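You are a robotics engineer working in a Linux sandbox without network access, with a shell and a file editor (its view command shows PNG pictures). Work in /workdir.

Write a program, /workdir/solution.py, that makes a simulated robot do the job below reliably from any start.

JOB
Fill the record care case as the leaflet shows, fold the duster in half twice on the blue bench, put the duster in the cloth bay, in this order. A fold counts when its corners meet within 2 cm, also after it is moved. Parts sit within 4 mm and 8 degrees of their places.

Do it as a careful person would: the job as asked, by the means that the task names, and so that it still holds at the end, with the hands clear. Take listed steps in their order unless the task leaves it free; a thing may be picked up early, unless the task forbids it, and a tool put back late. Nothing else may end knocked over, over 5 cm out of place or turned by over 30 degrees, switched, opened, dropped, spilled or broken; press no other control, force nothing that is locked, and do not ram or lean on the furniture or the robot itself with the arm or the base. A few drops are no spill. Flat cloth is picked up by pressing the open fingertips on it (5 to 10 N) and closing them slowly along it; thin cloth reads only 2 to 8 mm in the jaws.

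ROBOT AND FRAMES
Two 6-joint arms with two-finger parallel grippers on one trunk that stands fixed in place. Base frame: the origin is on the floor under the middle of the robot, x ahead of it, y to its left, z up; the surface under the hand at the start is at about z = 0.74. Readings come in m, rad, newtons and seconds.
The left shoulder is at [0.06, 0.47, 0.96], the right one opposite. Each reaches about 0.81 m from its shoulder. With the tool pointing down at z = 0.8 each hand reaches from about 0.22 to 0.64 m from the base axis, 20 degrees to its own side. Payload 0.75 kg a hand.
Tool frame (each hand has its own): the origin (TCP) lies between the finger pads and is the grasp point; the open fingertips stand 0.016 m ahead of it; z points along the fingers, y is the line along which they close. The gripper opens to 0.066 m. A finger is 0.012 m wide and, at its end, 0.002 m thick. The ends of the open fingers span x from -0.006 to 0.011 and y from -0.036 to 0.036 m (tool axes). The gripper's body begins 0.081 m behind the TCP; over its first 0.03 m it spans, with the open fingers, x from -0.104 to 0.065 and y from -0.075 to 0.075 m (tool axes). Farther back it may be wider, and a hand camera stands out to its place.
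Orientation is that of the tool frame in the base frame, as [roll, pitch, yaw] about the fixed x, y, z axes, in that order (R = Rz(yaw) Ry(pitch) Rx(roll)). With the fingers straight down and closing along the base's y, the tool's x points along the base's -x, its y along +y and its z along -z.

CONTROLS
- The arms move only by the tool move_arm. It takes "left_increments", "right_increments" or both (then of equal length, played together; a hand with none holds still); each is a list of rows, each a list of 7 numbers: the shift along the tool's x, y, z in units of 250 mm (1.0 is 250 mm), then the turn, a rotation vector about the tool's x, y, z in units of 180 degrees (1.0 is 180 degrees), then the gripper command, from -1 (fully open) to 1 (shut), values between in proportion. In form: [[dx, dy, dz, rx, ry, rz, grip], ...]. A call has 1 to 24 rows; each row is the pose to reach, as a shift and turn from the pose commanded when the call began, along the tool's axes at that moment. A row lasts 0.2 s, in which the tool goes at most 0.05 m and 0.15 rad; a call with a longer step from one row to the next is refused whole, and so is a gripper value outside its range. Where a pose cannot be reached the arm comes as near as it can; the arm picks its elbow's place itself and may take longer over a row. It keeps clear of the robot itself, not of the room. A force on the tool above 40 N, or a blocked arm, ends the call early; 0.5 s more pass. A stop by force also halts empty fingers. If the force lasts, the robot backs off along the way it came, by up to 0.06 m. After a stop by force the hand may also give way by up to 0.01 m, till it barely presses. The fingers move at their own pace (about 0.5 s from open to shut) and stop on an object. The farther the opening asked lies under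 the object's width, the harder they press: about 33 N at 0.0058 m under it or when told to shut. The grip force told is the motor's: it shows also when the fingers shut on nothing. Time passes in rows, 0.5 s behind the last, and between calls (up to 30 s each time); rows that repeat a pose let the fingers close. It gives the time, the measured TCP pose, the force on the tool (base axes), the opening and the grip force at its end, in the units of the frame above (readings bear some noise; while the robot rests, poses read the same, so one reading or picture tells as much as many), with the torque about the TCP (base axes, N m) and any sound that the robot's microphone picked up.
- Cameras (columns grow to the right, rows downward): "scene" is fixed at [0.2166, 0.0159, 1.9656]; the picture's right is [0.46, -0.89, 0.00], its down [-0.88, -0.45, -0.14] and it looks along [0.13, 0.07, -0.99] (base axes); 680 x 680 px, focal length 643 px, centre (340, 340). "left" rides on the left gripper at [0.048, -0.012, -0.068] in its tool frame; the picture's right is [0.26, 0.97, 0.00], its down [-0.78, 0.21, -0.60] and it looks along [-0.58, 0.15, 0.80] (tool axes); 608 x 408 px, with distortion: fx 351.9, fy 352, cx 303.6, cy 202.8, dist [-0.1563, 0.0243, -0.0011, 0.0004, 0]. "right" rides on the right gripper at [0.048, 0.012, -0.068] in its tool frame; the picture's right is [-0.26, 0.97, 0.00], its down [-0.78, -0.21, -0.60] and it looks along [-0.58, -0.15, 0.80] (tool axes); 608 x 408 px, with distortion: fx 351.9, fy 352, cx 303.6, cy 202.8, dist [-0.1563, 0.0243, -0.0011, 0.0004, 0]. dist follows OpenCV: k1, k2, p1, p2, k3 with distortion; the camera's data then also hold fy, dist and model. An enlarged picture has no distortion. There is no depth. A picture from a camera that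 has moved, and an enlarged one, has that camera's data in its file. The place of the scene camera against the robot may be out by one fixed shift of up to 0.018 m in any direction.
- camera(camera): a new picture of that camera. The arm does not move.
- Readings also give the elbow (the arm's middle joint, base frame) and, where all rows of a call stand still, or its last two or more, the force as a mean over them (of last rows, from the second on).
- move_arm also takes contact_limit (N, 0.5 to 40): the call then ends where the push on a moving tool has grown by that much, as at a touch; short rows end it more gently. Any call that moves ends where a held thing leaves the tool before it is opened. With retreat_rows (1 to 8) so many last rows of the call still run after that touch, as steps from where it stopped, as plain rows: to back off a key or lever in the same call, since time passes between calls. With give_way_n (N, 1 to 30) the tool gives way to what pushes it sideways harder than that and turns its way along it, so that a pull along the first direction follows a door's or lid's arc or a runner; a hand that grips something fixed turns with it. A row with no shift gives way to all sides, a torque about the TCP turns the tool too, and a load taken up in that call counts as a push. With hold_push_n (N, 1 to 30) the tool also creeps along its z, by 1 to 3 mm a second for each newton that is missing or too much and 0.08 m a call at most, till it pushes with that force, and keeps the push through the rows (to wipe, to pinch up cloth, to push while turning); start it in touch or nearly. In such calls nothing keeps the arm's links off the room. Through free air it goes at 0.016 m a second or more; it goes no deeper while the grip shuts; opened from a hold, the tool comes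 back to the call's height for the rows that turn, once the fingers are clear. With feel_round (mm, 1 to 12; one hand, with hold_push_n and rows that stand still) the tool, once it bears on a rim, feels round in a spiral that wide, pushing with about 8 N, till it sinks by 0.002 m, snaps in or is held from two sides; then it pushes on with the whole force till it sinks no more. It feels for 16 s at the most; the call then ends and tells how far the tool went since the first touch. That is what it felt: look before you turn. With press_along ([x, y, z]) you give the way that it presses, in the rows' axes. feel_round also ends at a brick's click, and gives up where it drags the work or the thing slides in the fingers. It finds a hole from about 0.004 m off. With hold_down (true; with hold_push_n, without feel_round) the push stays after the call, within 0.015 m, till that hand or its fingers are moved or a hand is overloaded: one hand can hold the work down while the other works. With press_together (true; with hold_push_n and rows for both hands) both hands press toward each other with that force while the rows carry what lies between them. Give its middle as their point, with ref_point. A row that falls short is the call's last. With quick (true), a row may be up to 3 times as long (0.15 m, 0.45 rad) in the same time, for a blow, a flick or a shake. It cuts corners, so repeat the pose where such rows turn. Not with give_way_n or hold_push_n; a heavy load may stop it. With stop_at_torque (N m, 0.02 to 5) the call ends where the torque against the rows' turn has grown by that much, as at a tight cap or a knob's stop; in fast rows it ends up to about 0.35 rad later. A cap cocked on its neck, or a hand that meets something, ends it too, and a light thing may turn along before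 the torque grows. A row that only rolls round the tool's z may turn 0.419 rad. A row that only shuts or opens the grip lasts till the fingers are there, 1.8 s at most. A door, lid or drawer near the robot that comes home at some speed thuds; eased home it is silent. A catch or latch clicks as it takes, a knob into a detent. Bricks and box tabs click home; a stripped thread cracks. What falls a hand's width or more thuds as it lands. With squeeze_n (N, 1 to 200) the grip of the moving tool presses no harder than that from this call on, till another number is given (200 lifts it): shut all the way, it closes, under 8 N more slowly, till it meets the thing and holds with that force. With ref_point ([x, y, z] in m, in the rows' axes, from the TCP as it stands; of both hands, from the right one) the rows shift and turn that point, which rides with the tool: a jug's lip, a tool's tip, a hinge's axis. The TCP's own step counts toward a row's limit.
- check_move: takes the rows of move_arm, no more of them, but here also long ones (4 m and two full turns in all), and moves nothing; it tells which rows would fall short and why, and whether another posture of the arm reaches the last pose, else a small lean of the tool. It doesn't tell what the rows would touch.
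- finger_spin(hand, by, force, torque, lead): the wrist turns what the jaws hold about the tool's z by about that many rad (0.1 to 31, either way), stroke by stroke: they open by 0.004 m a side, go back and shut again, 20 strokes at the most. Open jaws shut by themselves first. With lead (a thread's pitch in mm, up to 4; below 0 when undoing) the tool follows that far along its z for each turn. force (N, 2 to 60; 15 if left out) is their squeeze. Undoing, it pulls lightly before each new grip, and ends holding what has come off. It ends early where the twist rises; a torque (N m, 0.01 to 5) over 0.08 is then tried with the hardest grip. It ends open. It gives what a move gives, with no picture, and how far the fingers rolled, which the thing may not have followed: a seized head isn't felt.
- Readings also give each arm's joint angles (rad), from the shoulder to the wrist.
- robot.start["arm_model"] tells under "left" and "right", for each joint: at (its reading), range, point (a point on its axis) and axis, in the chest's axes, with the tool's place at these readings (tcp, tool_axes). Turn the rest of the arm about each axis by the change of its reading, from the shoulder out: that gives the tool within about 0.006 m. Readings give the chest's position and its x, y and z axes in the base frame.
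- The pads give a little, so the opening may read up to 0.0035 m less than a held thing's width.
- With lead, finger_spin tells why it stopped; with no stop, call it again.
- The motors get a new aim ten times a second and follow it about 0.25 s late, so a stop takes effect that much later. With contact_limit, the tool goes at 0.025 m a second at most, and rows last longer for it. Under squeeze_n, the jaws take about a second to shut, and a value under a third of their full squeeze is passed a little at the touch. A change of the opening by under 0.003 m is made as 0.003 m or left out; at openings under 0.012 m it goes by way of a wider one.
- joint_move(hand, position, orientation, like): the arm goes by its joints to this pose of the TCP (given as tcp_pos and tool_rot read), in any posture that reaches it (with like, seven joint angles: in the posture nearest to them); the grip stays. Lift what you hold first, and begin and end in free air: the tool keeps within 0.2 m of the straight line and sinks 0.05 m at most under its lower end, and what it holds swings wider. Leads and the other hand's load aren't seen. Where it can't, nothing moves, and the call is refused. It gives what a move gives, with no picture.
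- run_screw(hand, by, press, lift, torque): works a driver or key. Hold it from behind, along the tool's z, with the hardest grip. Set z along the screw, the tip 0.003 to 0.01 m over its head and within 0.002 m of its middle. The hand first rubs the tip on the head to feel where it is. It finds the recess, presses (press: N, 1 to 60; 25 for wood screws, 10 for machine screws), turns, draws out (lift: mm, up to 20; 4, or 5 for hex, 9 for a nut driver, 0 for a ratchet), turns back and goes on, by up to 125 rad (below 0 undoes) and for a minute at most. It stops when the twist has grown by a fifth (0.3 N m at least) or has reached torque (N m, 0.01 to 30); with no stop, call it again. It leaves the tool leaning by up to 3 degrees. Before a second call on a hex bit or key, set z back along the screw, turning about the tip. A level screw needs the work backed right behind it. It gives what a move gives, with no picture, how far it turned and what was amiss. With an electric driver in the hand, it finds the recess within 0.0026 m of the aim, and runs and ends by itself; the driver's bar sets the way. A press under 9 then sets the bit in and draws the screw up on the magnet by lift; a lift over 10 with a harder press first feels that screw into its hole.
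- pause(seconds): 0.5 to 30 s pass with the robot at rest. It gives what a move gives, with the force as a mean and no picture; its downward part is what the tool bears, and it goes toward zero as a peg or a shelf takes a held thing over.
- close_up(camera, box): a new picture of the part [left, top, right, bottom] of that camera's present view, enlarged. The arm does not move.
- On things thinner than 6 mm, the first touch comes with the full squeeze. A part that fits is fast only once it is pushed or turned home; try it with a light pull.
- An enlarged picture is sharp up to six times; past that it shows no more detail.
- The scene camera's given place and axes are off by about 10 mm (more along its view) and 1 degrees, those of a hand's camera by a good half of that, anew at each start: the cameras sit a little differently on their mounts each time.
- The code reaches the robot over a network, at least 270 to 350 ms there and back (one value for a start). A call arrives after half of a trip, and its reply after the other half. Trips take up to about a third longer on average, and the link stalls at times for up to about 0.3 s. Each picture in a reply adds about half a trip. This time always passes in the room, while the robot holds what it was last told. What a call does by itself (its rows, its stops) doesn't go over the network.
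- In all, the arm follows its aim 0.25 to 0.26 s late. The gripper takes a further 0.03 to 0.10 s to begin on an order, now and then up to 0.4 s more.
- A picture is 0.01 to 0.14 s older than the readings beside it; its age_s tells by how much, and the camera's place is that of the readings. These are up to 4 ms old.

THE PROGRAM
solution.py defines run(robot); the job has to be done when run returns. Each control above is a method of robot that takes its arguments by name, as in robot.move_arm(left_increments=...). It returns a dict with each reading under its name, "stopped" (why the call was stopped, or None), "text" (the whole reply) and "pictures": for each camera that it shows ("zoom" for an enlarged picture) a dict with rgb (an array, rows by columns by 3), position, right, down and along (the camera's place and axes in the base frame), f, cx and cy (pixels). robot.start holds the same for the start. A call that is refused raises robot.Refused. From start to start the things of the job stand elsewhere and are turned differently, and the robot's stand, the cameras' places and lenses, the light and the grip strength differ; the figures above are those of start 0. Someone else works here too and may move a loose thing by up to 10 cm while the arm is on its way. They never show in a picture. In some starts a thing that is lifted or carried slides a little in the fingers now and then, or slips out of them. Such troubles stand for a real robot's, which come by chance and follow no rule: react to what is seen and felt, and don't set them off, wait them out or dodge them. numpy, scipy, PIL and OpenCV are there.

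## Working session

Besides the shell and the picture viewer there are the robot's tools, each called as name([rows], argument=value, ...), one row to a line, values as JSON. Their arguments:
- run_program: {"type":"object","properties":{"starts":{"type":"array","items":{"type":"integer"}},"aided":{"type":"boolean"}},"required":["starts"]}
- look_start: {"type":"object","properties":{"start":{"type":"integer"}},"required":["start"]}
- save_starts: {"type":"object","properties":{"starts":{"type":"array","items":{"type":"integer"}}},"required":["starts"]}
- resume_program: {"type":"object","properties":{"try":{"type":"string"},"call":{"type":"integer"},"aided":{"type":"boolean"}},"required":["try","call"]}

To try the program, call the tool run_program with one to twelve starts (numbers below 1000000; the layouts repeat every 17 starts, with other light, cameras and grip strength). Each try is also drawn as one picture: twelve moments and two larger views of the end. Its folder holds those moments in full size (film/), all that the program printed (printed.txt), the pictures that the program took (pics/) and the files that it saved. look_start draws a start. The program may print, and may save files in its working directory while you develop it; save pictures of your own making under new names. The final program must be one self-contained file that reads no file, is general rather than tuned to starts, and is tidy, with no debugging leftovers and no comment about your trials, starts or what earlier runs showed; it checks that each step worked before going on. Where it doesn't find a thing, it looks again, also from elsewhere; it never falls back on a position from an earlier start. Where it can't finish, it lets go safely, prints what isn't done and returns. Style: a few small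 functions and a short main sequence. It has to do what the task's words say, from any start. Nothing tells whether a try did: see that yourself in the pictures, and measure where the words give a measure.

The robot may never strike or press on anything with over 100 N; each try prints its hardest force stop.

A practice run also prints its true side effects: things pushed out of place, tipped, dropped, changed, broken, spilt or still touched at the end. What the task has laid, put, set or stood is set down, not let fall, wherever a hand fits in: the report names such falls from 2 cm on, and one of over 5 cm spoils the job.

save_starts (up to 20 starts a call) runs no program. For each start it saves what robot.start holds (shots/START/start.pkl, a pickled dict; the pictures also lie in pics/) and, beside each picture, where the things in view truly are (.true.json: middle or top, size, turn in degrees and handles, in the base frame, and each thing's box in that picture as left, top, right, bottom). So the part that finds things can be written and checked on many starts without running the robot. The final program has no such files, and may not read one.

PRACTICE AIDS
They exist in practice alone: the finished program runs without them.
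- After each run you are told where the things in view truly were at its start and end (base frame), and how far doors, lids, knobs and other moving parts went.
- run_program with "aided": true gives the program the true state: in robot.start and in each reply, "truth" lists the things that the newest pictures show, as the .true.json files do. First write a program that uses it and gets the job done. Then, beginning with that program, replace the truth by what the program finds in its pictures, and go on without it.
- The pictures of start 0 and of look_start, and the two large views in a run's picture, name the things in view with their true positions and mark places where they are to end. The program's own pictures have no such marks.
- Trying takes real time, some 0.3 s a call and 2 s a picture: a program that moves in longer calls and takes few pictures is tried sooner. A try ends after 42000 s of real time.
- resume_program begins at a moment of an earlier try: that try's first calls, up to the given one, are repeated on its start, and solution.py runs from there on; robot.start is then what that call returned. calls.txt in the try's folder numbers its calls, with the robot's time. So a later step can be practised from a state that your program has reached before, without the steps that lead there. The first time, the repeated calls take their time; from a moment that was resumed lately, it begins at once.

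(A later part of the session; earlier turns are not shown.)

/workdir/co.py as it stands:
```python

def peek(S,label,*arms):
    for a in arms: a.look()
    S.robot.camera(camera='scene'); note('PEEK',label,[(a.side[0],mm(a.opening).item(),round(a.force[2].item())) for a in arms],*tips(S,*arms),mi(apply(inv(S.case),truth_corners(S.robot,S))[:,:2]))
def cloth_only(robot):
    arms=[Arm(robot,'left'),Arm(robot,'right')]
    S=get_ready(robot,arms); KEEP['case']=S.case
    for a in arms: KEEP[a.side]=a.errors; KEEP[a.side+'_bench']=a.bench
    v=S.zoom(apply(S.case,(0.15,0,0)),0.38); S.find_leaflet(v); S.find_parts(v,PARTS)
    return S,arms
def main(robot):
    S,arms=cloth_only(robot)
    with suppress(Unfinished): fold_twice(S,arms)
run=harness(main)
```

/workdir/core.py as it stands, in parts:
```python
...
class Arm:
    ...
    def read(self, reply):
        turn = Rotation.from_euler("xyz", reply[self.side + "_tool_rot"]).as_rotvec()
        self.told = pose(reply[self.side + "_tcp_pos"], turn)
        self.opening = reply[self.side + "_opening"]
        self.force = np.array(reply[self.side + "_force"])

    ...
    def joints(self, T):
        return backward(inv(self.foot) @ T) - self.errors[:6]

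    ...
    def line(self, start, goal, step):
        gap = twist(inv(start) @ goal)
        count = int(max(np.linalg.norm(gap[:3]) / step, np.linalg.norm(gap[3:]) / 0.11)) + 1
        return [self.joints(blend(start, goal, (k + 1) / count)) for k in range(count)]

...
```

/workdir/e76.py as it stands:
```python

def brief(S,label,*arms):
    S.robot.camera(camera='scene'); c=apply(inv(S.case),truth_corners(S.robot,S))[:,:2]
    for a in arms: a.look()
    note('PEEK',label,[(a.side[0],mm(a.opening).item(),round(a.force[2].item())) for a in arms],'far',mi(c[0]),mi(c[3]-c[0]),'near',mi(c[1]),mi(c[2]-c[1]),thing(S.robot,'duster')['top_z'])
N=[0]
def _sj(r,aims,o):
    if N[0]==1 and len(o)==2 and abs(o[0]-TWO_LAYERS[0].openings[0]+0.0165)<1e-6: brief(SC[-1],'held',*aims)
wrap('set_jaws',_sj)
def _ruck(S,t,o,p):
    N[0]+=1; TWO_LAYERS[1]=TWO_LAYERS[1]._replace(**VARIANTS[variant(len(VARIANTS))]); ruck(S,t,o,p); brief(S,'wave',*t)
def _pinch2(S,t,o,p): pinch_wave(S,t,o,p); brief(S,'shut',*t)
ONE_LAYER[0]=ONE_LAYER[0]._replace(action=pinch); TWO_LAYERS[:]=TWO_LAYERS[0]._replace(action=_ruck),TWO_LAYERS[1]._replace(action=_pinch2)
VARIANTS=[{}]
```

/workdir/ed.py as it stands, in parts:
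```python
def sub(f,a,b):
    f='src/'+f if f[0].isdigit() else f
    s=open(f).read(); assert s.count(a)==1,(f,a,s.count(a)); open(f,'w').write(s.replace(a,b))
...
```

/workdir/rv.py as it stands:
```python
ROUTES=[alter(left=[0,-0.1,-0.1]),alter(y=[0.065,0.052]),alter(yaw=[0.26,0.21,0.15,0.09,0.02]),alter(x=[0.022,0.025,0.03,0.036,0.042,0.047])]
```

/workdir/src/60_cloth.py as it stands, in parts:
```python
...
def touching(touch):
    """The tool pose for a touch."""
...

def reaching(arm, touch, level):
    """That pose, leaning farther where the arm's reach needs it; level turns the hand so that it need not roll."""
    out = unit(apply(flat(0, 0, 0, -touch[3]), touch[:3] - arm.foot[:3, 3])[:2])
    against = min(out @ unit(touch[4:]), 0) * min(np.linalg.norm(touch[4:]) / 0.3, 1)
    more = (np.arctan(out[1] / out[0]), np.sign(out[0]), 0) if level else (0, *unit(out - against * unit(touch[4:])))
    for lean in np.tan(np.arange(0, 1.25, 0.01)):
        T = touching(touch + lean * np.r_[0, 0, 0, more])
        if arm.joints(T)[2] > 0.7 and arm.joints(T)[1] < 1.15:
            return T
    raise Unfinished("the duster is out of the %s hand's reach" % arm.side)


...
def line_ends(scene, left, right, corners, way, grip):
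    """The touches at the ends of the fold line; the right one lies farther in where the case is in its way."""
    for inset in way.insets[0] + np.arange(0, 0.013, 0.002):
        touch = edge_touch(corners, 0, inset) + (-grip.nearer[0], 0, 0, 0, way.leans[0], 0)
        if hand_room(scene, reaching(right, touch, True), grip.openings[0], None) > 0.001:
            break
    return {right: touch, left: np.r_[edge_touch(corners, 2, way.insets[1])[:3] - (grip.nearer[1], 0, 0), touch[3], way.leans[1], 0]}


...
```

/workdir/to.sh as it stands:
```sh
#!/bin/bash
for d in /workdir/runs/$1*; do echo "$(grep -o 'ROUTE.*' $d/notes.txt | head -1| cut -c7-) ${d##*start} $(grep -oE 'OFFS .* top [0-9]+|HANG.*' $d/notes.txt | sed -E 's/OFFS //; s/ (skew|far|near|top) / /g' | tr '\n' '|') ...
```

run_program(starts=[3605,3622,3639,3656,3673,3690,3707,3724,3741,3758,3775,3792], aided=true)

```text
start 3605: the program ran to its end; ended at 336 s after 163 calls; force stops 0; side effects: rk cloth is still touched; picture: runs/216_start3605/film.png
truly, at the start (base frame, m): wash bottle middle [0.651, -0.145, 0.788], turned -109.0 degrees; stylus fluid bottle middle [0.596, -0.24, 0.771], turned -86.0 degrees; stylus brush middle [0.539, -0.373, 0.761], turned -102.0 degrees; record weight middle [0.619, -0.073, 0.762], turned -94.0 degrees; single adapter middle [0.542, -0.129, 0.754], turned -108.0 degrees; bubble level middle [0.643, -0.209, 0.753], turned -93.0 degrees; record brush middle [0.581, 0.018, 0.755], turned -45.0 degrees; spare stylus pod middle [0.547, -0.258, 0.756], turned -78.0 degrees; duster middle [0.47, 0.271, 0.742], its own corners [[0.301, 0.39, 0.741], [0.341, 0.115, 0.741], [0.637, 0.146, 0.741], [0.594, 0.438, 0.741]], 98% lying open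; blue bench top [0.625, 0.1, 0.74], turned -90.0 degrees; cloth bay top [0.4, -0.071, 0.746], turned -90.0 degrees; record care case middle [0.4, -0.155, 0.755], turned -90.0 degrees
truly, at the end (base frame, m): wash bottle middle [0.651, -0.145, 0.788], turned -109.0 degrees; stylus fluid bottle middle [0.596, -0.24, 0.771], turned -86.0 degrees; stylus brush middle [0.539, -0.373, 0.761], turned -102.0 degrees; record weight middle [0.619, -0.073, 0.762], turned -94.0 degrees; single adapter middle [0.542, -0.129, 0.754], turned -108.0 degrees; bubble level middle [0.643, -0.209, 0.753], turned -93.0 degrees; record brush middle [0.581, 0.018, 0.755], turned -45.0 degrees; spare stylus pod middle [0.547, -0.258, 0.756], turned -78.0 degrees; duster middle [0.433, 0.151, 0.83], its own corners [[0.445, 0.223, 0.764], [0.411, 0.222, 0.769], [0.424, 0.222, 0.76], [0.427, 0.223, 0.76]], 6% lying open; blue bench top [0.625, 0.1, 0.74], turned -90.0 degrees; cloth bay top [0.4, -0.071, 0.746], turned -90.0 degrees; record care case middle [0.4, -0.155, 0.755], turned -90.0 degrees; leaflet middle [0.796, -0.077, 0.873], turned -91.0 degrees

start 3622: the program ran to its end; ended at 385 s after 174 calls; force stops 0; side effects: rk cloth is still touched; picture: runs/216_start3622/film.png
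truly, at the start (base frame, m): wash bottle middle [0.651, -0.145, 0.788], turned -109.0 degrees; stylus fluid bottle middle [0.597, -0.24, 0.771], turned -86.0 degrees; stylus brush middle [0.54, -0.373, 0.761], turned -102.0 degrees; record weight middle [0.619, -0.072, 0.762], turned -94.0 degrees; single adapter middle [0.542, -0.129, 0.754], turned -108.0 degrees; bubble level middle [0.643, -0.209, 0.753], turned -93.0 degrees; record brush middle [0.581, 0.018, 0.755], turned -45.0 degrees; spare stylus pod middle [0.547, -0.257, 0.756], turned -78.0 degrees; duster middle [0.47, 0.271, 0.742], its own corners [[0.301, 0.39, 0.741], [0.341, 0.115, 0.741], [0.637, 0.146, 0.741], [0.594, 0.439, 0.741]], 98% lying open; blue bench top [0.625, 0.1, 0.74], turned -90.0 degrees; cloth bay top [0.4, -0.071, 0.746], turned -90.0 degrees; record care case middle [0.4, -0.155, 0.755], turned -90.0 degrees
truly, at the end (base frame, m): wash bottle middle [0.651, -0.145, 0.788], turned -109.0 degrees; stylus fluid bottle middle [0.597, -0.24, 0.771], turned -86.0 degrees; stylus brush middle [0.54, -0.373, 0.761], turned -102.0 degrees; record weight middle [0.619, -0.072, 0.762], turned -94.0 degrees; bubble level middle [0.643, -0.209, 0.753], turned -93.0 degrees; record brush middle [0.581, 0.018, 0.755], turned -45.0 degrees; spare stylus pod middle [0.547, -0.257, 0.756], turned -78.0 degrees; duster middle [0.429, 0.147, 0.831], its own corners [[0.443, 0.218, 0.763], [0.416, 0.22, 0.766], [0.438, 0.216, 0.76], [0.44, 0.217, 0.761]], 6% lying open; blue bench top [0.625, 0.1, 0.74], turned -90.0 degrees; cloth bay top [0.4, -0.071, 0.746], turned -90.0 degrees; record care case middle [0.4, -0.155, 0.755], turned -90.0 degrees; leaflet middle [0.796, -0.077,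 0.873], turned -91.0 degrees

start 3639: the program ran to its end; ended at 344 s after 156 calls; force stops 0; side effects: rk cloth is still touched; picture: runs/216_start3639/film.png
truly, at the start (base frame, m): wash bottle middle [0.651, -0.145, 0.788], turned -109.0 degrees; stylus fluid bottle middle [0.597, -0.24, 0.771], turned -86.0 degrees; stylus brush middle [0.54, -0.373, 0.761], turned -102.0 degrees; record weight middle [0.619, -0.072, 0.762], turned -94.0 degrees; single adapter middle [0.542, -0.129, 0.754], turned -108.0 degrees; bubble level middle [0.643, -0.209, 0.753], turned -93.0 degrees; record brush middle [0.581, 0.018, 0.755], turned -45.0 degrees; spare stylus pod middle [0.547, -0.257, 0.756], turned -78.0 degrees; duster middle [0.47, 0.271, 0.742], its own corners [[0.301, 0.39, 0.741], [0.341, 0.115, 0.741], [0.637, 0.146, 0.741], [0.594, 0.439, 0.741]], 98% lying open; blue bench top [0.625, 0.1, 0.74], turned -90.0 degrees; cloth bay top [0.4, -0.071, 0.746], turned -90.0 degrees; record care case middle [0.4, -0.155, 0.755], turned -90.0 degrees
truly, at the end (base frame, m): wash bottle middle [0.651, -0.145, 0.788], turned -109.0 degrees; stylus fluid bottle middle [0.597, -0.24, 0.771], turned -86.0 degrees; stylus brush middle [0.54, -0.373, 0.761], turned -102.0 degrees; record weight middle [0.619, -0.072, 0.762], turned -94.0 degrees; single adapter middle [0.542, -0.129, 0.754], turned -108.0 degrees; bubble level middle [0.643, -0.209, 0.753], turned -93.0 degrees; record brush middle [0.581, 0.018, 0.755], turned -45.0 degrees; spare stylus pod middle [0.547, -0.257, 0.756], turned -78.0 degrees; duster middle [0.439, 0.15, 0.836], its own corners [[0.453, 0.222, 0.77], [0.419, 0.224, 0.776], [0.43, 0.224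, 0.769], [0.452, 0.222, 0.769]], 6% lying open; blue bench top [0.625, 0.1, 0.74], turned -90.0 degrees; cloth bay top [0.4, -0.071, 0.746], turned -90.0 degrees; record care case middle [0.4, -0.155, 0.755], turned -90.0 degrees; leaflet middle [0.796, -0.077, 0.873], turned -91.0 degrees

start 3656: the program ran to its end; ended at 345 s after 158 calls; force stops 0; side effects: rk cloth is still touched; picture: runs/216_start3656/film.png
truly, at the start (base frame, m): wash bottle middle [0.651, -0.145, 0.788], turned -109.0 degrees; stylus fluid bottle middle [0.596, -0.24, 0.771], turned -86.0 degrees; stylus brush middle [0.539, -0.373, 0.761], turned -102.0 degrees; record weight middle [0.619, -0.073, 0.762], turned -94.0 degrees; single adapter middle [0.542, -0.129, 0.754], turned -108.0 degrees; bubble level middle [0.643, -0.209, 0.753], turned -93.0 degrees; record brush middle [0.581, 0.018, 0.755], turned -45.0 degrees; spare stylus pod middle [0.547, -0.258, 0.756], turned -78.0 degrees; duster middle [0.47, 0.271, 0.742], its own corners [[0.301, 0.39, 0.741], [0.341, 0.115, 0.741], [0.637, 0.146, 0.741], [0.594, 0.438, 0.741]], 98% lying open; blue bench top [0.625, 0.1, 0.74], turned -90.0 degrees; cloth bay top [0.4, -0.071, 0.746], turned -90.0 degrees; record care case middle [0.4, -0.155, 0.755], turned -90.0 degrees
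truly, at the end (base frame, m): wash bottle middle [0.651, -0.145, 0.788], turned -109.0 degrees; stylus fluid bottle middle [0.596, -0.24, 0.771], turned -86.0 degrees; stylus brush middle [0.539, -0.373, 0.761], turned -102.0 degrees; record weight middle [0.619, -0.073, 0.762], turned -94.0 degrees; single adapter middle [0.542, -0.129, 0.754], turned -108.0 degrees; bubble level middle [0.643, -0.209, 0.753], turned -93.0 degrees; record brush middle [0.581, 0.018, 0.755], turned -45.0 degrees; spare stylus pod middle [0.547, -0.258, 0.756], turned -78.0 degrees; duster middle [0.432, 0.148, 0.837], its own corners [[0.44, 0.216, 0.767], [0.41, 0.22, 0.774], [0.433, 0.218, 0.766], [0.439, 0.218, 0.766]], 6% lying open; blue bench top [0.625, 0.1, 0.74], turned -90.0 degrees; record care case middle [0.4, -0.155, 0.755], turned -90.0 degrees; leaflet middle [0.796, -0.077, 0.873], turned -91.0 degrees

start 3673: the program ran to its end; ended at 345 s after 161 calls; force stops 0; side effects: rk cloth is still touched; picture: runs/216_start3673/film.png
truly, at the start (base frame, m): wash bottle middle [0.651, -0.145, 0.788], turned -109.0 degrees; stylus fluid bottle middle [0.597, -0.24, 0.771], turned -86.0 degrees; stylus brush middle [0.54, -0.373, 0.761], turned -102.0 degrees; record weight middle [0.619, -0.072, 0.762], turned -94.0 degrees; single adapter middle [0.542, -0.129, 0.754], turned -108.0 degrees; bubble level middle [0.643, -0.209, 0.753], turned -93.0 degrees; record brush middle [0.581, 0.018, 0.755], turned -45.0 degrees; spare stylus pod middle [0.547, -0.257, 0.756], turned -78.0 degrees; duster middle [0.47, 0.271, 0.742], its own corners [[0.301, 0.39, 0.741], [0.341, 0.115, 0.741], [0.637, 0.146, 0.741], [0.594, 0.439,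 0.741]], 98% lying open; blue bench top [0.625, 0.1, 0.74], turned -90.0 degrees; cloth bay top [0.4, -0.071, 0.746], turned -90.0 degrees; record care case middle [0.4, -0.155, 0.755], turned -90.0 degrees
truly, at the end (base frame, m): wash bottle middle [0.651, -0.145, 0.788], turned -109.0 degrees; stylus fluid bottle middle [0.597, -0.24, 0.771], turned -86.0 degrees; stylus brush middle [0.54, -0.373, 0.761], turned -102.0 degrees; record weight middle [0.619, -0.072, 0.762], turned -94.0 degrees; single adapter middle [0.542, -0.129, 0.754], turned -108.0 degrees; bubble level middle [0.643, -0.209, 0.753], turned -93.0 degrees; record brush middle [0.581, 0.018, 0.755], turned -45.0 degrees; spare stylus pod middle [0.547, -0.257, 0.756], turned -78.0 degrees; duster middle [0.433, 0.147, 0.831], its own corners [[0.443, 0.216, 0.762], [0.415, 0.221, 0.767], [0.436, 0.218, 0.759], [0.441, 0.217, 0.76]], 6% lying open; blue bench top [0.625, 0.1, 0.74], turned -90.0 degrees; cloth bay top [0.4, -0.071, 0.746], turned -90.0 degrees; record care case middle [0.4, -0.155, 0.755], turned -90.0 degrees; leaflet middle [0.796, -0.077, 0.873], turned -91.0 degrees

start 3690: the program ran to its end; ended at 336 s after 162 calls; force stops 0; side effects: rk cloth is still touched; picture: runs/216_start3690/film.png
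truly, at the start (base frame, m): wash bottle middle [0.651, -0.145, 0.788], turned -109.0 degrees; stylus fluid bottle middle [0.597, -0.24, 0.771], turned -86.0 degrees; stylus brush middle [0.54, -0.373, 0.761], turned -102.0 degrees; record weight middle [0.619, -0.072, 0.762], turned -94.0 degrees; single adapter middle [0.542, -0.129, 0.754], turned -108.0 degrees; bubble level middle [0.643, -0.209, 0.753], turned -93.0 degrees; record brush middle [0.581, 0.018, 0.755], turned -45.0 degrees; spare stylus pod middle [0.547, -0.257, 0.756], turned -78.0 degrees; duster middle [0.47, 0.271, 0.742], its own corners [[0.301, 0.39, 0.741], [0.341, 0.115, 0.741], [0.637, 0.146, 0.741], [0.594, 0.439, 0.741]], 98% lying open; blue bench top [0.625, 0.1, 0.74], turned -90.0 degrees; cloth bay top [0.4, -0.071, 0.746], turned -90.0 degrees; record care case middle [0.4, -0.155, 0.755], turned -90.0 degrees
truly, at the end (base frame, m): wash bottle middle [0.651, -0.145, 0.788], turned -109.0 degrees; stylus fluid bottle middle [0.597, -0.24, 0.771], turned -86.0 degrees; stylus brush middle [0.54, -0.373, 0.761], turned -102.0 degrees; record weight middle [0.619, -0.072, 0.762], turned -94.0 degrees; single adapter middle [0.542, -0.129, 0.754], turned -108.0 degrees; bubble level middle [0.643, -0.209, 0.753], turned -93.0 degrees; record brush middle [0.581, 0.018, 0.755], turned -45.0 degrees; spare stylus pod middle [0.547, -0.257, 0.756], turned -78.0 degrees; duster middle [0.431, 0.148, 0.832], its own corners [[0.44, 0.215, 0.761], [0.417, 0.22, 0.766], [0.434, 0.218, 0.76], [0.439, 0.218, 0.76]], 6% lying open; blue bench top [0.625, 0.1, 0.74], turned -90.0 degrees; cloth bay top [0.4, -0.071, 0.746], turned -90.0 degrees; record care case middle [0.4, -0.155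, 0.755], turned -90.0 degrees; leaflet middle [0.796, -0.077, 0.873], turned -91.0 degrees

start 3707: the program ran to its end; ended at 342 s after 158 calls; force stops 0; side effects: rk cloth is still touched; picture: runs/216_start3707/film.png
truly, at the start (base frame, m): wash bottle middle [0.651, -0.145, 0.788], turned -109.0 degrees; stylus fluid bottle middle [0.596, -0.24, 0.771], turned -86.0 degrees; stylus brush middle [0.539, -0.373, 0.761], turned -102.0 degrees; record weight middle [0.619, -0.073, 0.762], turned -94.0 degrees; single adapter middle [0.542, -0.129, 0.754], turned -108.0 degrees; bubble level middle [0.643, -0.209, 0.753], turned -93.0 degrees; record brush middle [0.581, 0.018, 0.755], turned -45.0 degrees; spare stylus pod middle [0.547, -0.258, 0.756], turned -78.0 degrees; duster middle [0.47, 0.271, 0.742], its own corners [[0.301, 0.39, 0.741], [0.341, 0.115, 0.741], [0.637, 0.146, 0.741], [0.594, 0.438, 0.741]], 98% lying open; blue bench top [0.625, 0.1, 0.74], turned -90.0 degrees; cloth bay top [0.4, -0.071, 0.746], turned -90.0 degrees; record care case middle [0.4, -0.155, 0.755], turned -90.0 degrees
truly, at the end (base frame, m): wash bottle middle [0.651, -0.145, 0.788], turned -109.0 degrees; stylus fluid bottle middle [0.596, -0.24, 0.771], turned -86.0 degrees; stylus brush middle [0.539, -0.373, 0.761], turned -102.0 degrees; record weight middle [0.619, -0.073, 0.762], turned -94.0 degrees; single adapter middle [0.542, -0.129, 0.754], turned -108.0 degrees; bubble level middle [0.643, -0.209, 0.753], turned -93.0 degrees; record brush middle [0.581, 0.018, 0.755], turned -45.0 degrees; spare stylus pod middle [0.547, -0.258, 0.756], turned -78.0 degrees; duster middle [0.433, 0.146, 0.838], its own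 corners [[0.443, 0.217, 0.77], [0.418, 0.216, 0.772], [0.427, 0.217, 0.768], [0.441, 0.217, 0.768]], 6% lying open; blue bench top [0.625, 0.1, 0.74], turned -90.0 degrees; cloth bay top [0.4, -0.071, 0.746], turned -90.0 degrees; record care case middle [0.4, -0.155, 0.755], turned -90.0 degrees; leaflet middle [0.796, -0.077, 0.873], turned -91.0 degrees

start 3724: the program ran to its end; ended at 331 s after 156 calls; force stops 0; side effects: rk cloth is still touched; picture: runs/216_start3724/film.png
truly, at the start (base frame, m): wash bottle middle [0.651, -0.145, 0.788], turned -109.0 degrees; stylus fluid bottle middle [0.596, -0.24, 0.771], turned -86.0 degrees; stylus brush middle [0.539, -0.373, 0.761], turned -102.0 degrees; record weight middle [0.619, -0.073, 0.762], turned -94.0 degrees; single adapter middle [0.542, -0.129, 0.754], turned -108.0 degrees; bubble level middle [0.643, -0.209, 0.753], turned -93.0 degrees; record brush middle [0.581, 0.018, 0.755], turned -45.0 degrees; spare stylus pod middle [0.547, -0.258, 0.756], turned -78.0 degrees; duster middle [0.47, 0.271, 0.742], its own corners [[0.301, 0.39, 0.741], [0.341, 0.115, 0.741], [0.637, 0.146, 0.741], [0.594, 0.438, 0.741]], 98% lying open; blue bench top [0.625, 0.1, 0.74], turned -90.0 degrees; cloth bay top [0.4, -0.071, 0.746], turned -90.0 degrees; record care case middle [0.4, -0.155, 0.755], turned -90.0 degrees
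truly, at the end (base frame, m): wash bottle middle [0.651, -0.145, 0.788], turned -109.0 degrees; stylus fluid bottle middle [0.596, -0.24, 0.771], turned -86.0 degrees; stylus brush middle [0.539, -0.373, 0.761], turned -102.0 degrees; record weight middle [0.619, -0.073, 0.762], turned -94.0 degrees; single adapter middle [0.542, -0.129, 0.754], turned -108.0 degrees; bubble level middle [0.643, -0.209, 0.753], turned -93.0 degrees; record brush middle [0.581, 0.018, 0.755], turned -45.0 degrees; spare stylus pod middle [0.547, -0.258, 0.756], turned -78.0 degrees; duster middle [0.432, 0.145, 0.839], its own corners [[0.443, 0.211, 0.769], [0.415, 0.218, 0.775], [0.439, 0.213, 0.767], [0.443, 0.213, 0.767]], 6% lying open; blue bench top [0.625, 0.1, 0.74], turned -90.0 degrees; cloth bay top [0.4, -0.071, 0.746], turned -90.0 degrees; record care case middle [0.4, -0.155, 0.755], turned -90.0 degrees; leaflet middle [0.796, -0.077, 0.873], turned -91.0 degrees

start 3741: the program ran to its end; ended at 341 s after 157 calls; force stops 0; side effects: rk cloth is still touched; picture: runs/216_start3741/film.png
truly, at the start (base frame, m): wash bottle middle [0.651, -0.145, 0.788], turned -109.0 degrees; stylus fluid bottle middle [0.596, -0.24, 0.771], turned -86.0 degrees; stylus brush middle [0.539, -0.373, 0.761], turned -102.0 degrees; record weight middle [0.619, -0.073, 0.762], turned -94.0 degrees; single adapter middle [0.542, -0.129, 0.754], turned -108.0 degrees; bubble level middle [0.643, -0.209, 0.753], turned -93.0 degrees; record brush middle [0.581, 0.018, 0.755], turned -45.0 degrees; spare stylus pod middle [0.547, -0.258, 0.756], turned -78.0 degrees; duster middle [0.47, 0.271, 0.742], its own corners [[0.301, 0.39, 0.741],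 [0.341, 0.115, 0.741], [0.637, 0.146, 0.741], [0.594, 0.438, 0.741]], 98% lying open; blue bench top [0.625, 0.1, 0.74], turned -90.0 degrees; cloth bay top [0.4, -0.071, 0.746], turned -90.0 degrees; record care case middle [0.4, -0.155, 0.755], turned -90.0 degrees
truly, at the end (base frame, m): wash bottle middle [0.651, -0.145, 0.788], turned -109.0 degrees; stylus fluid bottle middle [0.596, -0.24, 0.771], turned -86.0 degrees; stylus brush middle [0.539, -0.373, 0.761], turned -102.0 degrees; record weight middle [0.619, -0.073, 0.762], turned -94.0 degrees; single adapter middle [0.542, -0.129, 0.754], turned -108.0 degrees; bubble level middle [0.643, -0.209, 0.753], turned -93.0 degrees; record brush middle [0.581, 0.018, 0.755], turned -45.0 degrees; spare stylus pod middle [0.547, -0.258, 0.756], turned -78.0 degrees; duster middle [0.433, 0.146, 0.829], its own corners [[0.444, 0.218, 0.764], [0.415, 0.219, 0.769], [0.425, 0.22, 0.762], [0.431, 0.222, 0.762]], 6% lying open; blue bench top [0.625, 0.1, 0.74], turned -90.0 degrees; cloth bay top [0.4, -0.071, 0.746], turned -90.0 degrees; record care case middle [0.4, -0.155, 0.755], turned -90.0 degrees; leaflet middle [0.796, -0.077, 0.873], turned -91.0 degrees

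start 3758: the program ran to its end; ended at 335 s after 162 calls; force stops 0; side effects: rk cloth is still touched; picture: runs/216_start3758/film.png
truly, at the start (base frame, m): wash bottle middle [0.651, -0.145, 0.788], turned -109.0 degrees; stylus fluid bottle middle [0.596, -0.24, 0.771], turned -86.0 degrees; stylus brush middle [0.539, -0.373, 0.761], turned -102.0 degrees; record weight middle [0.619, -0.073, 0.762], turned -94.0 degrees; single adapter middle [0.542, -0.129, 0.754], turned -108.0 degrees; bubble level middle [0.643, -0.209, 0.753], turned -93.0 degrees; record brush middle [0.581, 0.018, 0.755], turned -45.0 degrees; spare stylus pod middle [0.547, -0.258, 0.756], turned -78.0 degrees; duster middle [0.47, 0.271, 0.742], its own corners [[0.301, 0.39, 0.741], [0.341, 0.115, 0.741], [0.637, 0.146, 0.741], [0.594, 0.438, 0.741]], 98% lying open; blue bench top [0.625, 0.1, 0.74], turned -90.0 degrees; cloth bay top [0.4, -0.071, 0.746], turned -90.0 degrees
truly, at the end (base frame, m): wash bottle middle [0.651, -0.145, 0.788], turned -109.0 degrees; stylus fluid bottle middle [0.596, -0.24, 0.771], turned -86.0 degrees; stylus brush middle [0.539, -0.373, 0.761], turned -102.0 degrees; record weight middle [0.619, -0.073, 0.762], turned -94.0 degrees; single adapter middle [0.542, -0.129, 0.754], turned -108.0 degrees; bubble level middle [0.643, -0.209, 0.753], turned -93.0 degrees; record brush middle [0.581, 0.018, 0.755], turned -45.0 degrees; spare stylus pod middle [0.547, -0.258, 0.756], turned -78.0 degrees; duster middle [0.435, 0.145, 0.83], its own corners [[0.451, 0.216, 0.763], [0.415, 0.221, 0.77], [0.443, 0.219, 0.76], [0.45, 0.216, 0.761]], 6% lying open; blue bench top [0.625, 0.1, 0.74], turned -90.0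 degrees; cloth bay top [0.4, -0.071, 0.746], turned -90.0 degrees; record care case middle [0.4, -0.155, 0.755], turned -90.0 degrees; leaflet middle [0.796, -0.077, 0.873], turned -91.0 degrees

start 3775: the program ran to its end; ended at 327 s after 159 calls; force stops 0; side effects: rk cloth is still touched; picture: runs/216_start3775/film.png
truly, at the start (base frame, m): wash bottle middle [0.651, -0.145, 0.788], turned -109.0 degrees; stylus fluid bottle middle [0.596, -0.24, 0.771], turned -86.0 degrees; stylus brush middle [0.539, -0.373, 0.761], turned -102.0 degrees; record weight middle [0.619, -0.073, 0.762], turned -94.0 degrees; single adapter middle [0.542, -0.129, 0.754], turned -108.0 degrees; bubble level middle [0.643, -0.209, 0.753], turned -93.0 degrees; record brush middle [0.581, 0.018, 0.755], turned -45.0 degrees; spare stylus pod middle [0.547, -0.258, 0.756], turned -78.0 degrees; duster middle [0.47, 0.271, 0.742], its own corners [[0.301, 0.39, 0.741], [0.341, 0.115, 0.741], [0.637, 0.146, 0.741], [0.594, 0.438, 0.741]], 98% lying open; blue bench top [0.625, 0.1, 0.74], turned -90.0 degrees; cloth bay top [0.4, -0.071, 0.746], turned -90.0 degrees; record care case middle [0.4, -0.155, 0.755], turned -90.0 degrees
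truly, at the end (base frame, m): wash bottle middle [0.651, -0.145, 0.788], turned -109.0 degrees; stylus fluid bottle middle [0.596, -0.24, 0.771], turned -86.0 degrees; stylus brush middle [0.539, -0.373, 0.761], turned -102.0 degrees; record weight middle [0.619, -0.073, 0.762], turned -94.0 degrees; single adapter middle [0.542, -0.129, 0.754], turned -108.0 degrees; bubble level middle [0.643, -0.209, 0.753], turned -93.0 degrees; record brush middle [0.581, 0.018, 0.755], turned -45.0 degrees; spare stylus pod middle [0.547, -0.258, 0.756], turned -78.0 degrees; duster middle [0.436, 0.149, 0.831], its own corners [[0.45, 0.219, 0.763], [0.426, 0.225, 0.769], [0.444, 0.222, 0.762], [0.444, 0.22, 0.763]], 6% lying open; blue bench top [0.625, 0.1, 0.74], turned -90.0 degrees; cloth bay top [0.4, -0.071, 0.746], turned -90.0 degrees; record care case middle [0.4, -0.155, 0.755], turned -90.0 degrees; leaflet middle [0.796, -0.077, 0.873], turned -91.0 degrees

start 3792: the program ran to its end; ended at 370 s after 160 calls; force stops 0; side effects: rk cloth is still touched; picture: runs/216_start3792/film.png
truly, at the start (base frame, m): wash bottle middle [0.651, -0.145, 0.788], turned -109.0 degrees; stylus fluid bottle middle [0.596, -0.24, 0.771], turned -86.0 degrees; stylus brush middle [0.539, -0.373, 0.761], turned -102.0 degrees; record weight middle [0.619, -0.073, 0.762], turned -94.0 degrees; single adapter middle [0.542, -0.129, 0.754], turned -108.0 degrees; bubble level middle [0.643, -0.209, 0.753], turned -93.0 degrees; record brush middle [0.581, 0.018, 0.755], turned -45.0 degrees; spare stylus pod middle [0.547, -0.258, 0.756], turned -78.0 degrees; duster middle [0.47, 0.271, 0.742], its own corners [[0.301, 0.39, 0.741], [0.341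, 0.115, 0.741], [0.637, 0.146, 0.741], [0.594, 0.438, 0.741]], 98% lying open; blue bench top [0.625, 0.1, 0.74], turned -90.0 degrees; cloth bay top [0.4, -0.071, 0.746], turned -90.0 degrees; record care case middle [0.4, -0.155, 0.755], turned -90.0 degrees
truly, at the end (base frame, m): wash bottle middle [0.651, -0.145, 0.788], turned -109.0 degrees; stylus fluid bottle middle [0.596, -0.24, 0.771], turned -86.0 degrees; stylus brush middle [0.539, -0.373, 0.761], turned -102.0 degrees; record weight middle [0.619, -0.073, 0.762], turned -94.0 degrees; single adapter middle [0.542, -0.129, 0.754], turned -108.0 degrees; bubble level middle [0.643, -0.209, 0.753], turned -93.0 degrees; record brush middle [0.581, 0.018, 0.755], turned -45.0 degrees; spare stylus pod middle [0.547, -0.258, 0.756], turned -78.0 degrees; duster middle [0.436, 0.148, 0.838], its own corners [[0.449, 0.219, 0.77], [0.425, 0.219, 0.774], [0.429, 0.218, 0.768], [0.438, 0.219, 0.769]], 5% lying open; blue bench top [0.625, 0.1, 0.74], turned -90.0 degrees; cloth bay top [0.4, -0.071, 0.746], turned -90.0 degrees; record care case middle [0.4, -0.155, 0.755], turned -90.0 degrees; leaflet middle [0.796, -0.077, 0.873], turned -91.0 degrees
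```

```bash
cd /workdir; ./to.sh 216 | cut -c1-150; ./to.sh 215 | cut -c1-120; python3 t98.py 216 | cut -c1-50 | head -20
```

```text
0 3639 laid -1.0 -3 1 26|open -0.5 -3 0 18|free -0.5 -3 0 10|HANG spread 5 o 3.4/3.2|  [173,238,6] [-105,237,9] [ 0.35 -0.08] [0.1 0.11]
0 3656 laid 0.0 -2 1 24|open 0.0 -2 1 17|free 0.0 -2 1 10|HANG spread 7 o 2.4/3.2|  [172,240,5] [-106,238,8] [ 0.33 -0.07] [0.11 0.12]
0 3673 laid -1.0 -2 -1 25|open -1.0 -2 -1 20|free -1.0 -2 -1 10|HANG spread 7 o 2.3/2.6|  [171,240,5] [-103,236,10] [ 0.32 -0.07] [0.1 0.11]
0 3724 laid 0.0 -4 -1 28|open -0.0 -3 -1 21|free -0.0 -3 -1 12|HANG spread 8 o 2.1/3.2|  [172,237,10] [-106,237,9] [ 0.33 -0.07] [0.1 0.11]
0 3775 laid -0.5 -4 -1 20|open -1.0 -4 -1 17|free -1.0 -4 -1 12|HANG spread 6 o 2.5/3.0|  [172,240,6] [-105,239,8] [ 0.34 -0.08] [0.1 0.12]
0 3792 laid 0.5 -4 2 26|open 1.0 -4 2 21|free 1.0 -4 2 11|HANG spread 4 o 3.6/3.2|  [172,237,8] [-106,240,6] [ 0.34 -0.08] [0.1 0.11]
1 3605 laid -0.5 -3 -1 28|open -0.5 -3 -1 23|free -0.5 -3 0 8|HANG spread 7 o 2.1/3.2|  [176,245,9] [-102,239,7] [ 0.32 -0.08] [0.1 0.12]
1 3622 laid -1.0 -3 -4 25|open -1.0 -3 -5 18|free -1.0 -3 -5 15|HANG spread 7 o 3.4/2.8|  [166,242,7] [-105,237,11] [ 0.31 -0.06] [0.11 0.11]
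1 3690 laid -1.0 -2 1 19|open -0.5 -2 1 14|free -0.5 -2 1 9|HANG spread 6 o 2.2/3.0|  [173,241,4] [-105,237,9] [ 0.35 -0.08] [0.1 0.11]
1 3707 laid -0.5 -2 1 25|open -0.5 -3 0 20|free -0.5 -2 0 8|HANG spread 3 o 3.2/3.2|  [172,241,7] [-105,234,10] [ 0.33 -0.07] [0.1 0.11]
1 3741 laid -0.0 -4 2 25|open 0.0 -3 2 21|free 0.0 -2 2 5|HANG spread 7 o 2.2/3.3|  [172,239,9] [-106,234,9] [ 0.34 -0.08] [0.1 0.11]
1 3758 laid -0.5 -1 1 26|open -0.5 -1 0 20|free -0.5 -1 0 9|HANG spread 9 o 2.3/3.2|  [176,239,8] [-103,235,9] [ 0.35 -0.09] [0.11 0.11]
0 3469 laid -1.0 -2 -1 24|open -0.5 -2 -2 21|free -0.5 -2 -2 12|HANG spread 5 o 2.1/3.2|  [173,238,8] [-106,238,11] [ 0.
0 3486 laid 2.5 -3 3 24|open 2.5 -3 3 22|free 2.5 -3 3 11|HANG spread 53 o 2.2/1.8|  [173,239,10] [-106,238,7] [ 0.19 -0
0 3554 laid -1.0 -4 -3 27|open -1.0 -3 -3 19|free -1.0 -3 -3 15|HANG spread 5 o 2.3/3.1|  [176,242,8] [-103,238,16] [ 0.
1 3452 laid -0.5 -1 -1 26|open -0.5 -1 0 22|free -0.5 -1 0 12|HANG spread 7 o 2.9/3.0|  [173,240,8] [-104,238,10] [ 0.34
1 3503 laid 1.0 -1 2 26|open 1.0 -1 2 14|free 1.0 -1 2 5|HANG spread 9 o 4.2/3.5|  [175,241,6] [-100,244,11] [ 0.35 -0.0
1 3588 laid 0.5 -2 2 27|open 1.0 -1 3 20|free 1.0 -1 3 7|HANG spread 9 o 2.3/2.3|  [171,242,8] [-106,238,8] [ 0.32 -0.07
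2 3401 laid 1.5 -2 2 24|open 1.5 -1 2 17|free 1.5 -1 2 5|HANG spread 82 o 2.4/2.2|  [174,243,6] [-103,236,11] [ 0.33 -0.
2 3537 laid -0.0 -1 2 28|open 0.0 0 2 22|free 0.0 0 2 9|HANG spread 6 o 2.3/2.9|  [174,237,9] [-104,237,12] [ 0.34 -0.08
2 3571 laid 1.5 -2 3 25|open 2.0 -1 3 19|free 2.0 -1 3 5|HANG spread 11 o 2.1/2.0|  [173,239,8] [-106,237,9] [ 0.34 -0.0
3 3418 laid 1.5 -2 3 27|open 1.5 -2 3 22|free 1.5 -1 3 6|HANG spread 4 o 3.4/2.7|  [180,236,6] [-98,238,8] [ 0.36 -0.09]
3 3435 laid -0.5 -2 0 26|open -0.5 -1 0 20|free -0.5 -2 0 8|HANG spread 10 o 2.4/3.1|  [179,237,7] [-100,238,8] [ 0.37 -
3 3520 laid 1.5 -2 2 25|open 1.0 -1 2 13|free 1.0 -1 2 9|HANG spread 6 o 3.4/3.1|  [178,240,6] [-98,236,10] [ 0.36 -0.09
12
skew        -0.4 +- 0.5  r  1.00  0.67 -0.20   by 
near        -0.2 +- 1.8  r  0.67  1.00  0.15   by 
far         -2.6 +- 0.9  r -0.20  0.15  1.00   by 
pRx         -0.8 +- 0.8  r  0.39  0.10  0.00   by 
pRin        10.7 +- 1.0  r -0.55 -0.68  0.11   by 
pRroll      -0.0 +- 0.1  r -0.19 -0.49 -0.43   by 
pRyaw        0.0 +- 1.1  r -0.36 -0.18  0.42   by 
pLx          1.7 +- 0.9  r -0.47 -0.49 -0.46   by 
pLin        11.2 +- 0.5  r -0.42 -0.59 -0.20   by 
pLroll      -0.6 +- 0.2  r  0.49  0.28  0.09   by 
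pLyaw        0.6 +- 0.2  r  0.42  0.60 -0.23   by 
sRx         -0.2 +- 0.7  r -0.07 -0.51  0.10   by 
sRin        11.8 +- 1.2  r -0.34 -0.58 -0.04   by 
sRroll      -0.1 +- 0.2  r  0.70  0.34 -0.49   by 
sRyaw       -0.0 +- 1.1  r -0.37 -0.14  0.44   by 
sLx          3.8 +- 1.2  r -0.09 -0.51 -0.10   by 
sLin        12.2 +- 0.7  r -0.62 -0.48 -0.08   by 
sLroll      -1.4 +- 0.3  r  0.06  0.14 -0.52   by 
sLyaw        0.7 +- 0.2  r  0.37  0.72  0.07   by 
numpy/lib/_function_base_impl.py:3065: RuntimeWarning: invalid value encountered in divide
  c /= stddev[:, None]
numpy/lib/_function_base_impl.py:3066: RuntimeWarning: invalid value encountered in divide
  c /= stddev[None, :]
/workdir/t98.py:22: RuntimeWarning: Mean of empty slice.
  for k,n in enumerate(names): print('%-9s %6.1f +- %.1f  r %5.2f %5.2f %5.2f   by layout'%(n,A[:,k].mean(),A[:,k].std(),*C[k,:3]),[round(A[A[:,-1]==l,k].mean().item(),1) for l in (1,4,8,2,6,7)])
numpy/_core/_methods.py:144: RuntimeWarning: invalid value encountered in scalar divide
  ret = ret.dtype.type(ret / rcount)
```

```bash
cd /workdir && python3 - <<'E'
from ed import *
f='src/60_cloth.py'
sub(f,'''def reaching(arm, touch, level):''','''def at_ease(arm, T):
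    """Whether the arm reaches the pose without being stretched out."""
    q = arm.joints(T)
    return q[2] > 0.7 and q[1] < 1.15


def reaching(arm, touch, level):''')
sub(f,'''        if arm.joints(T)[2] > 0.7 and arm.joints(T)[1] < 1.15:
''','''        if at_ease(arm, T):
''')
sub(f,'''    """The touches at the ends of the fold line; the right one lies farther in where the case is in its way."""
''','''    """The touches at the ends of the fold line.

    The right hand stays square to the line however far it has to lean, and goes farther in where the case is in its way.
    """
''')
sub(f,'''0, 0, 0, way.leans[0], 0)
        if hand_room''','''0, 0, 0, way.leans[0], 0)
        while touch[4] < 0.8 and not at_ease(right, touching(touch)):
            touch[4] += 0.01
        if hand_room''')
E
cat ed.py; python3 - <<'E'
import numpy as np,re,glob,collections
R=collections.defaultdict(list)
for d in glob.glob('/workdir/runs/1[6-9]*')+glob.glob('/workdir/runs/2[01]*'):
    try:t=open(d+'/notes.txt').read()
    except: continue
    l=re.findall(r"pressed \[\('r'.*?'lean', ([-\d.]+), [-\d.]+\), \('l'",t)
    if len(l)>=3: R[int(d.split('start')[1].split('_')[0])%17].append([float(x) for x in l[:3]])
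for k in sorted(R): print(k,len(R[k]),np.median(R[k],0))
E
```

```text
def sub(f,a,b):
    f='src/'+f if f[0].isdigit() else f
    s=open(f).read(); assert s.count(a)==1,(f,a,s.count(a)); open(f,'w').write(s.replace(a,b))
def between(f,a,b,new):
    f='src/'+f if f[0].isdigit() else f
    s=open(f).read(); i=s.index(a); j=s.index(b,i) if b else len(s); open(f,'w').write(s[:i]+new+s[j:])
0 1 [0.55 0.55 0.58]
1 68 [0.56 0.61 0.63]
2 25 [0.5  0.54 0.57]
3 1 [0.56 0.58 0.61]
4 39 [0.52 0.56 0.58]
5 3 [0.47 0.55 0.58]
6 22 [0.49  0.545 0.56 ]
7 24 [0.46 0.52 0.53]
8 25 [0.51 0.57 0.59]
9 1 [0.52 0.54 0.56]
10 1 [0.49 0.55 0.57]
11 1 [0.56 0.59 0.63]
12 2 [0.535 0.62  0.64 ]
16 1 [0.5  0.58 0.61]
```

```bash
cd /workdir && echo 'ROUTES=[FIRST_FOLD.route]' > rv.py && ./build.sh tr.py trc.py e76.py e93.py rv.py co.py && echo 0 > cache/variant
```

```text
(no output)
```

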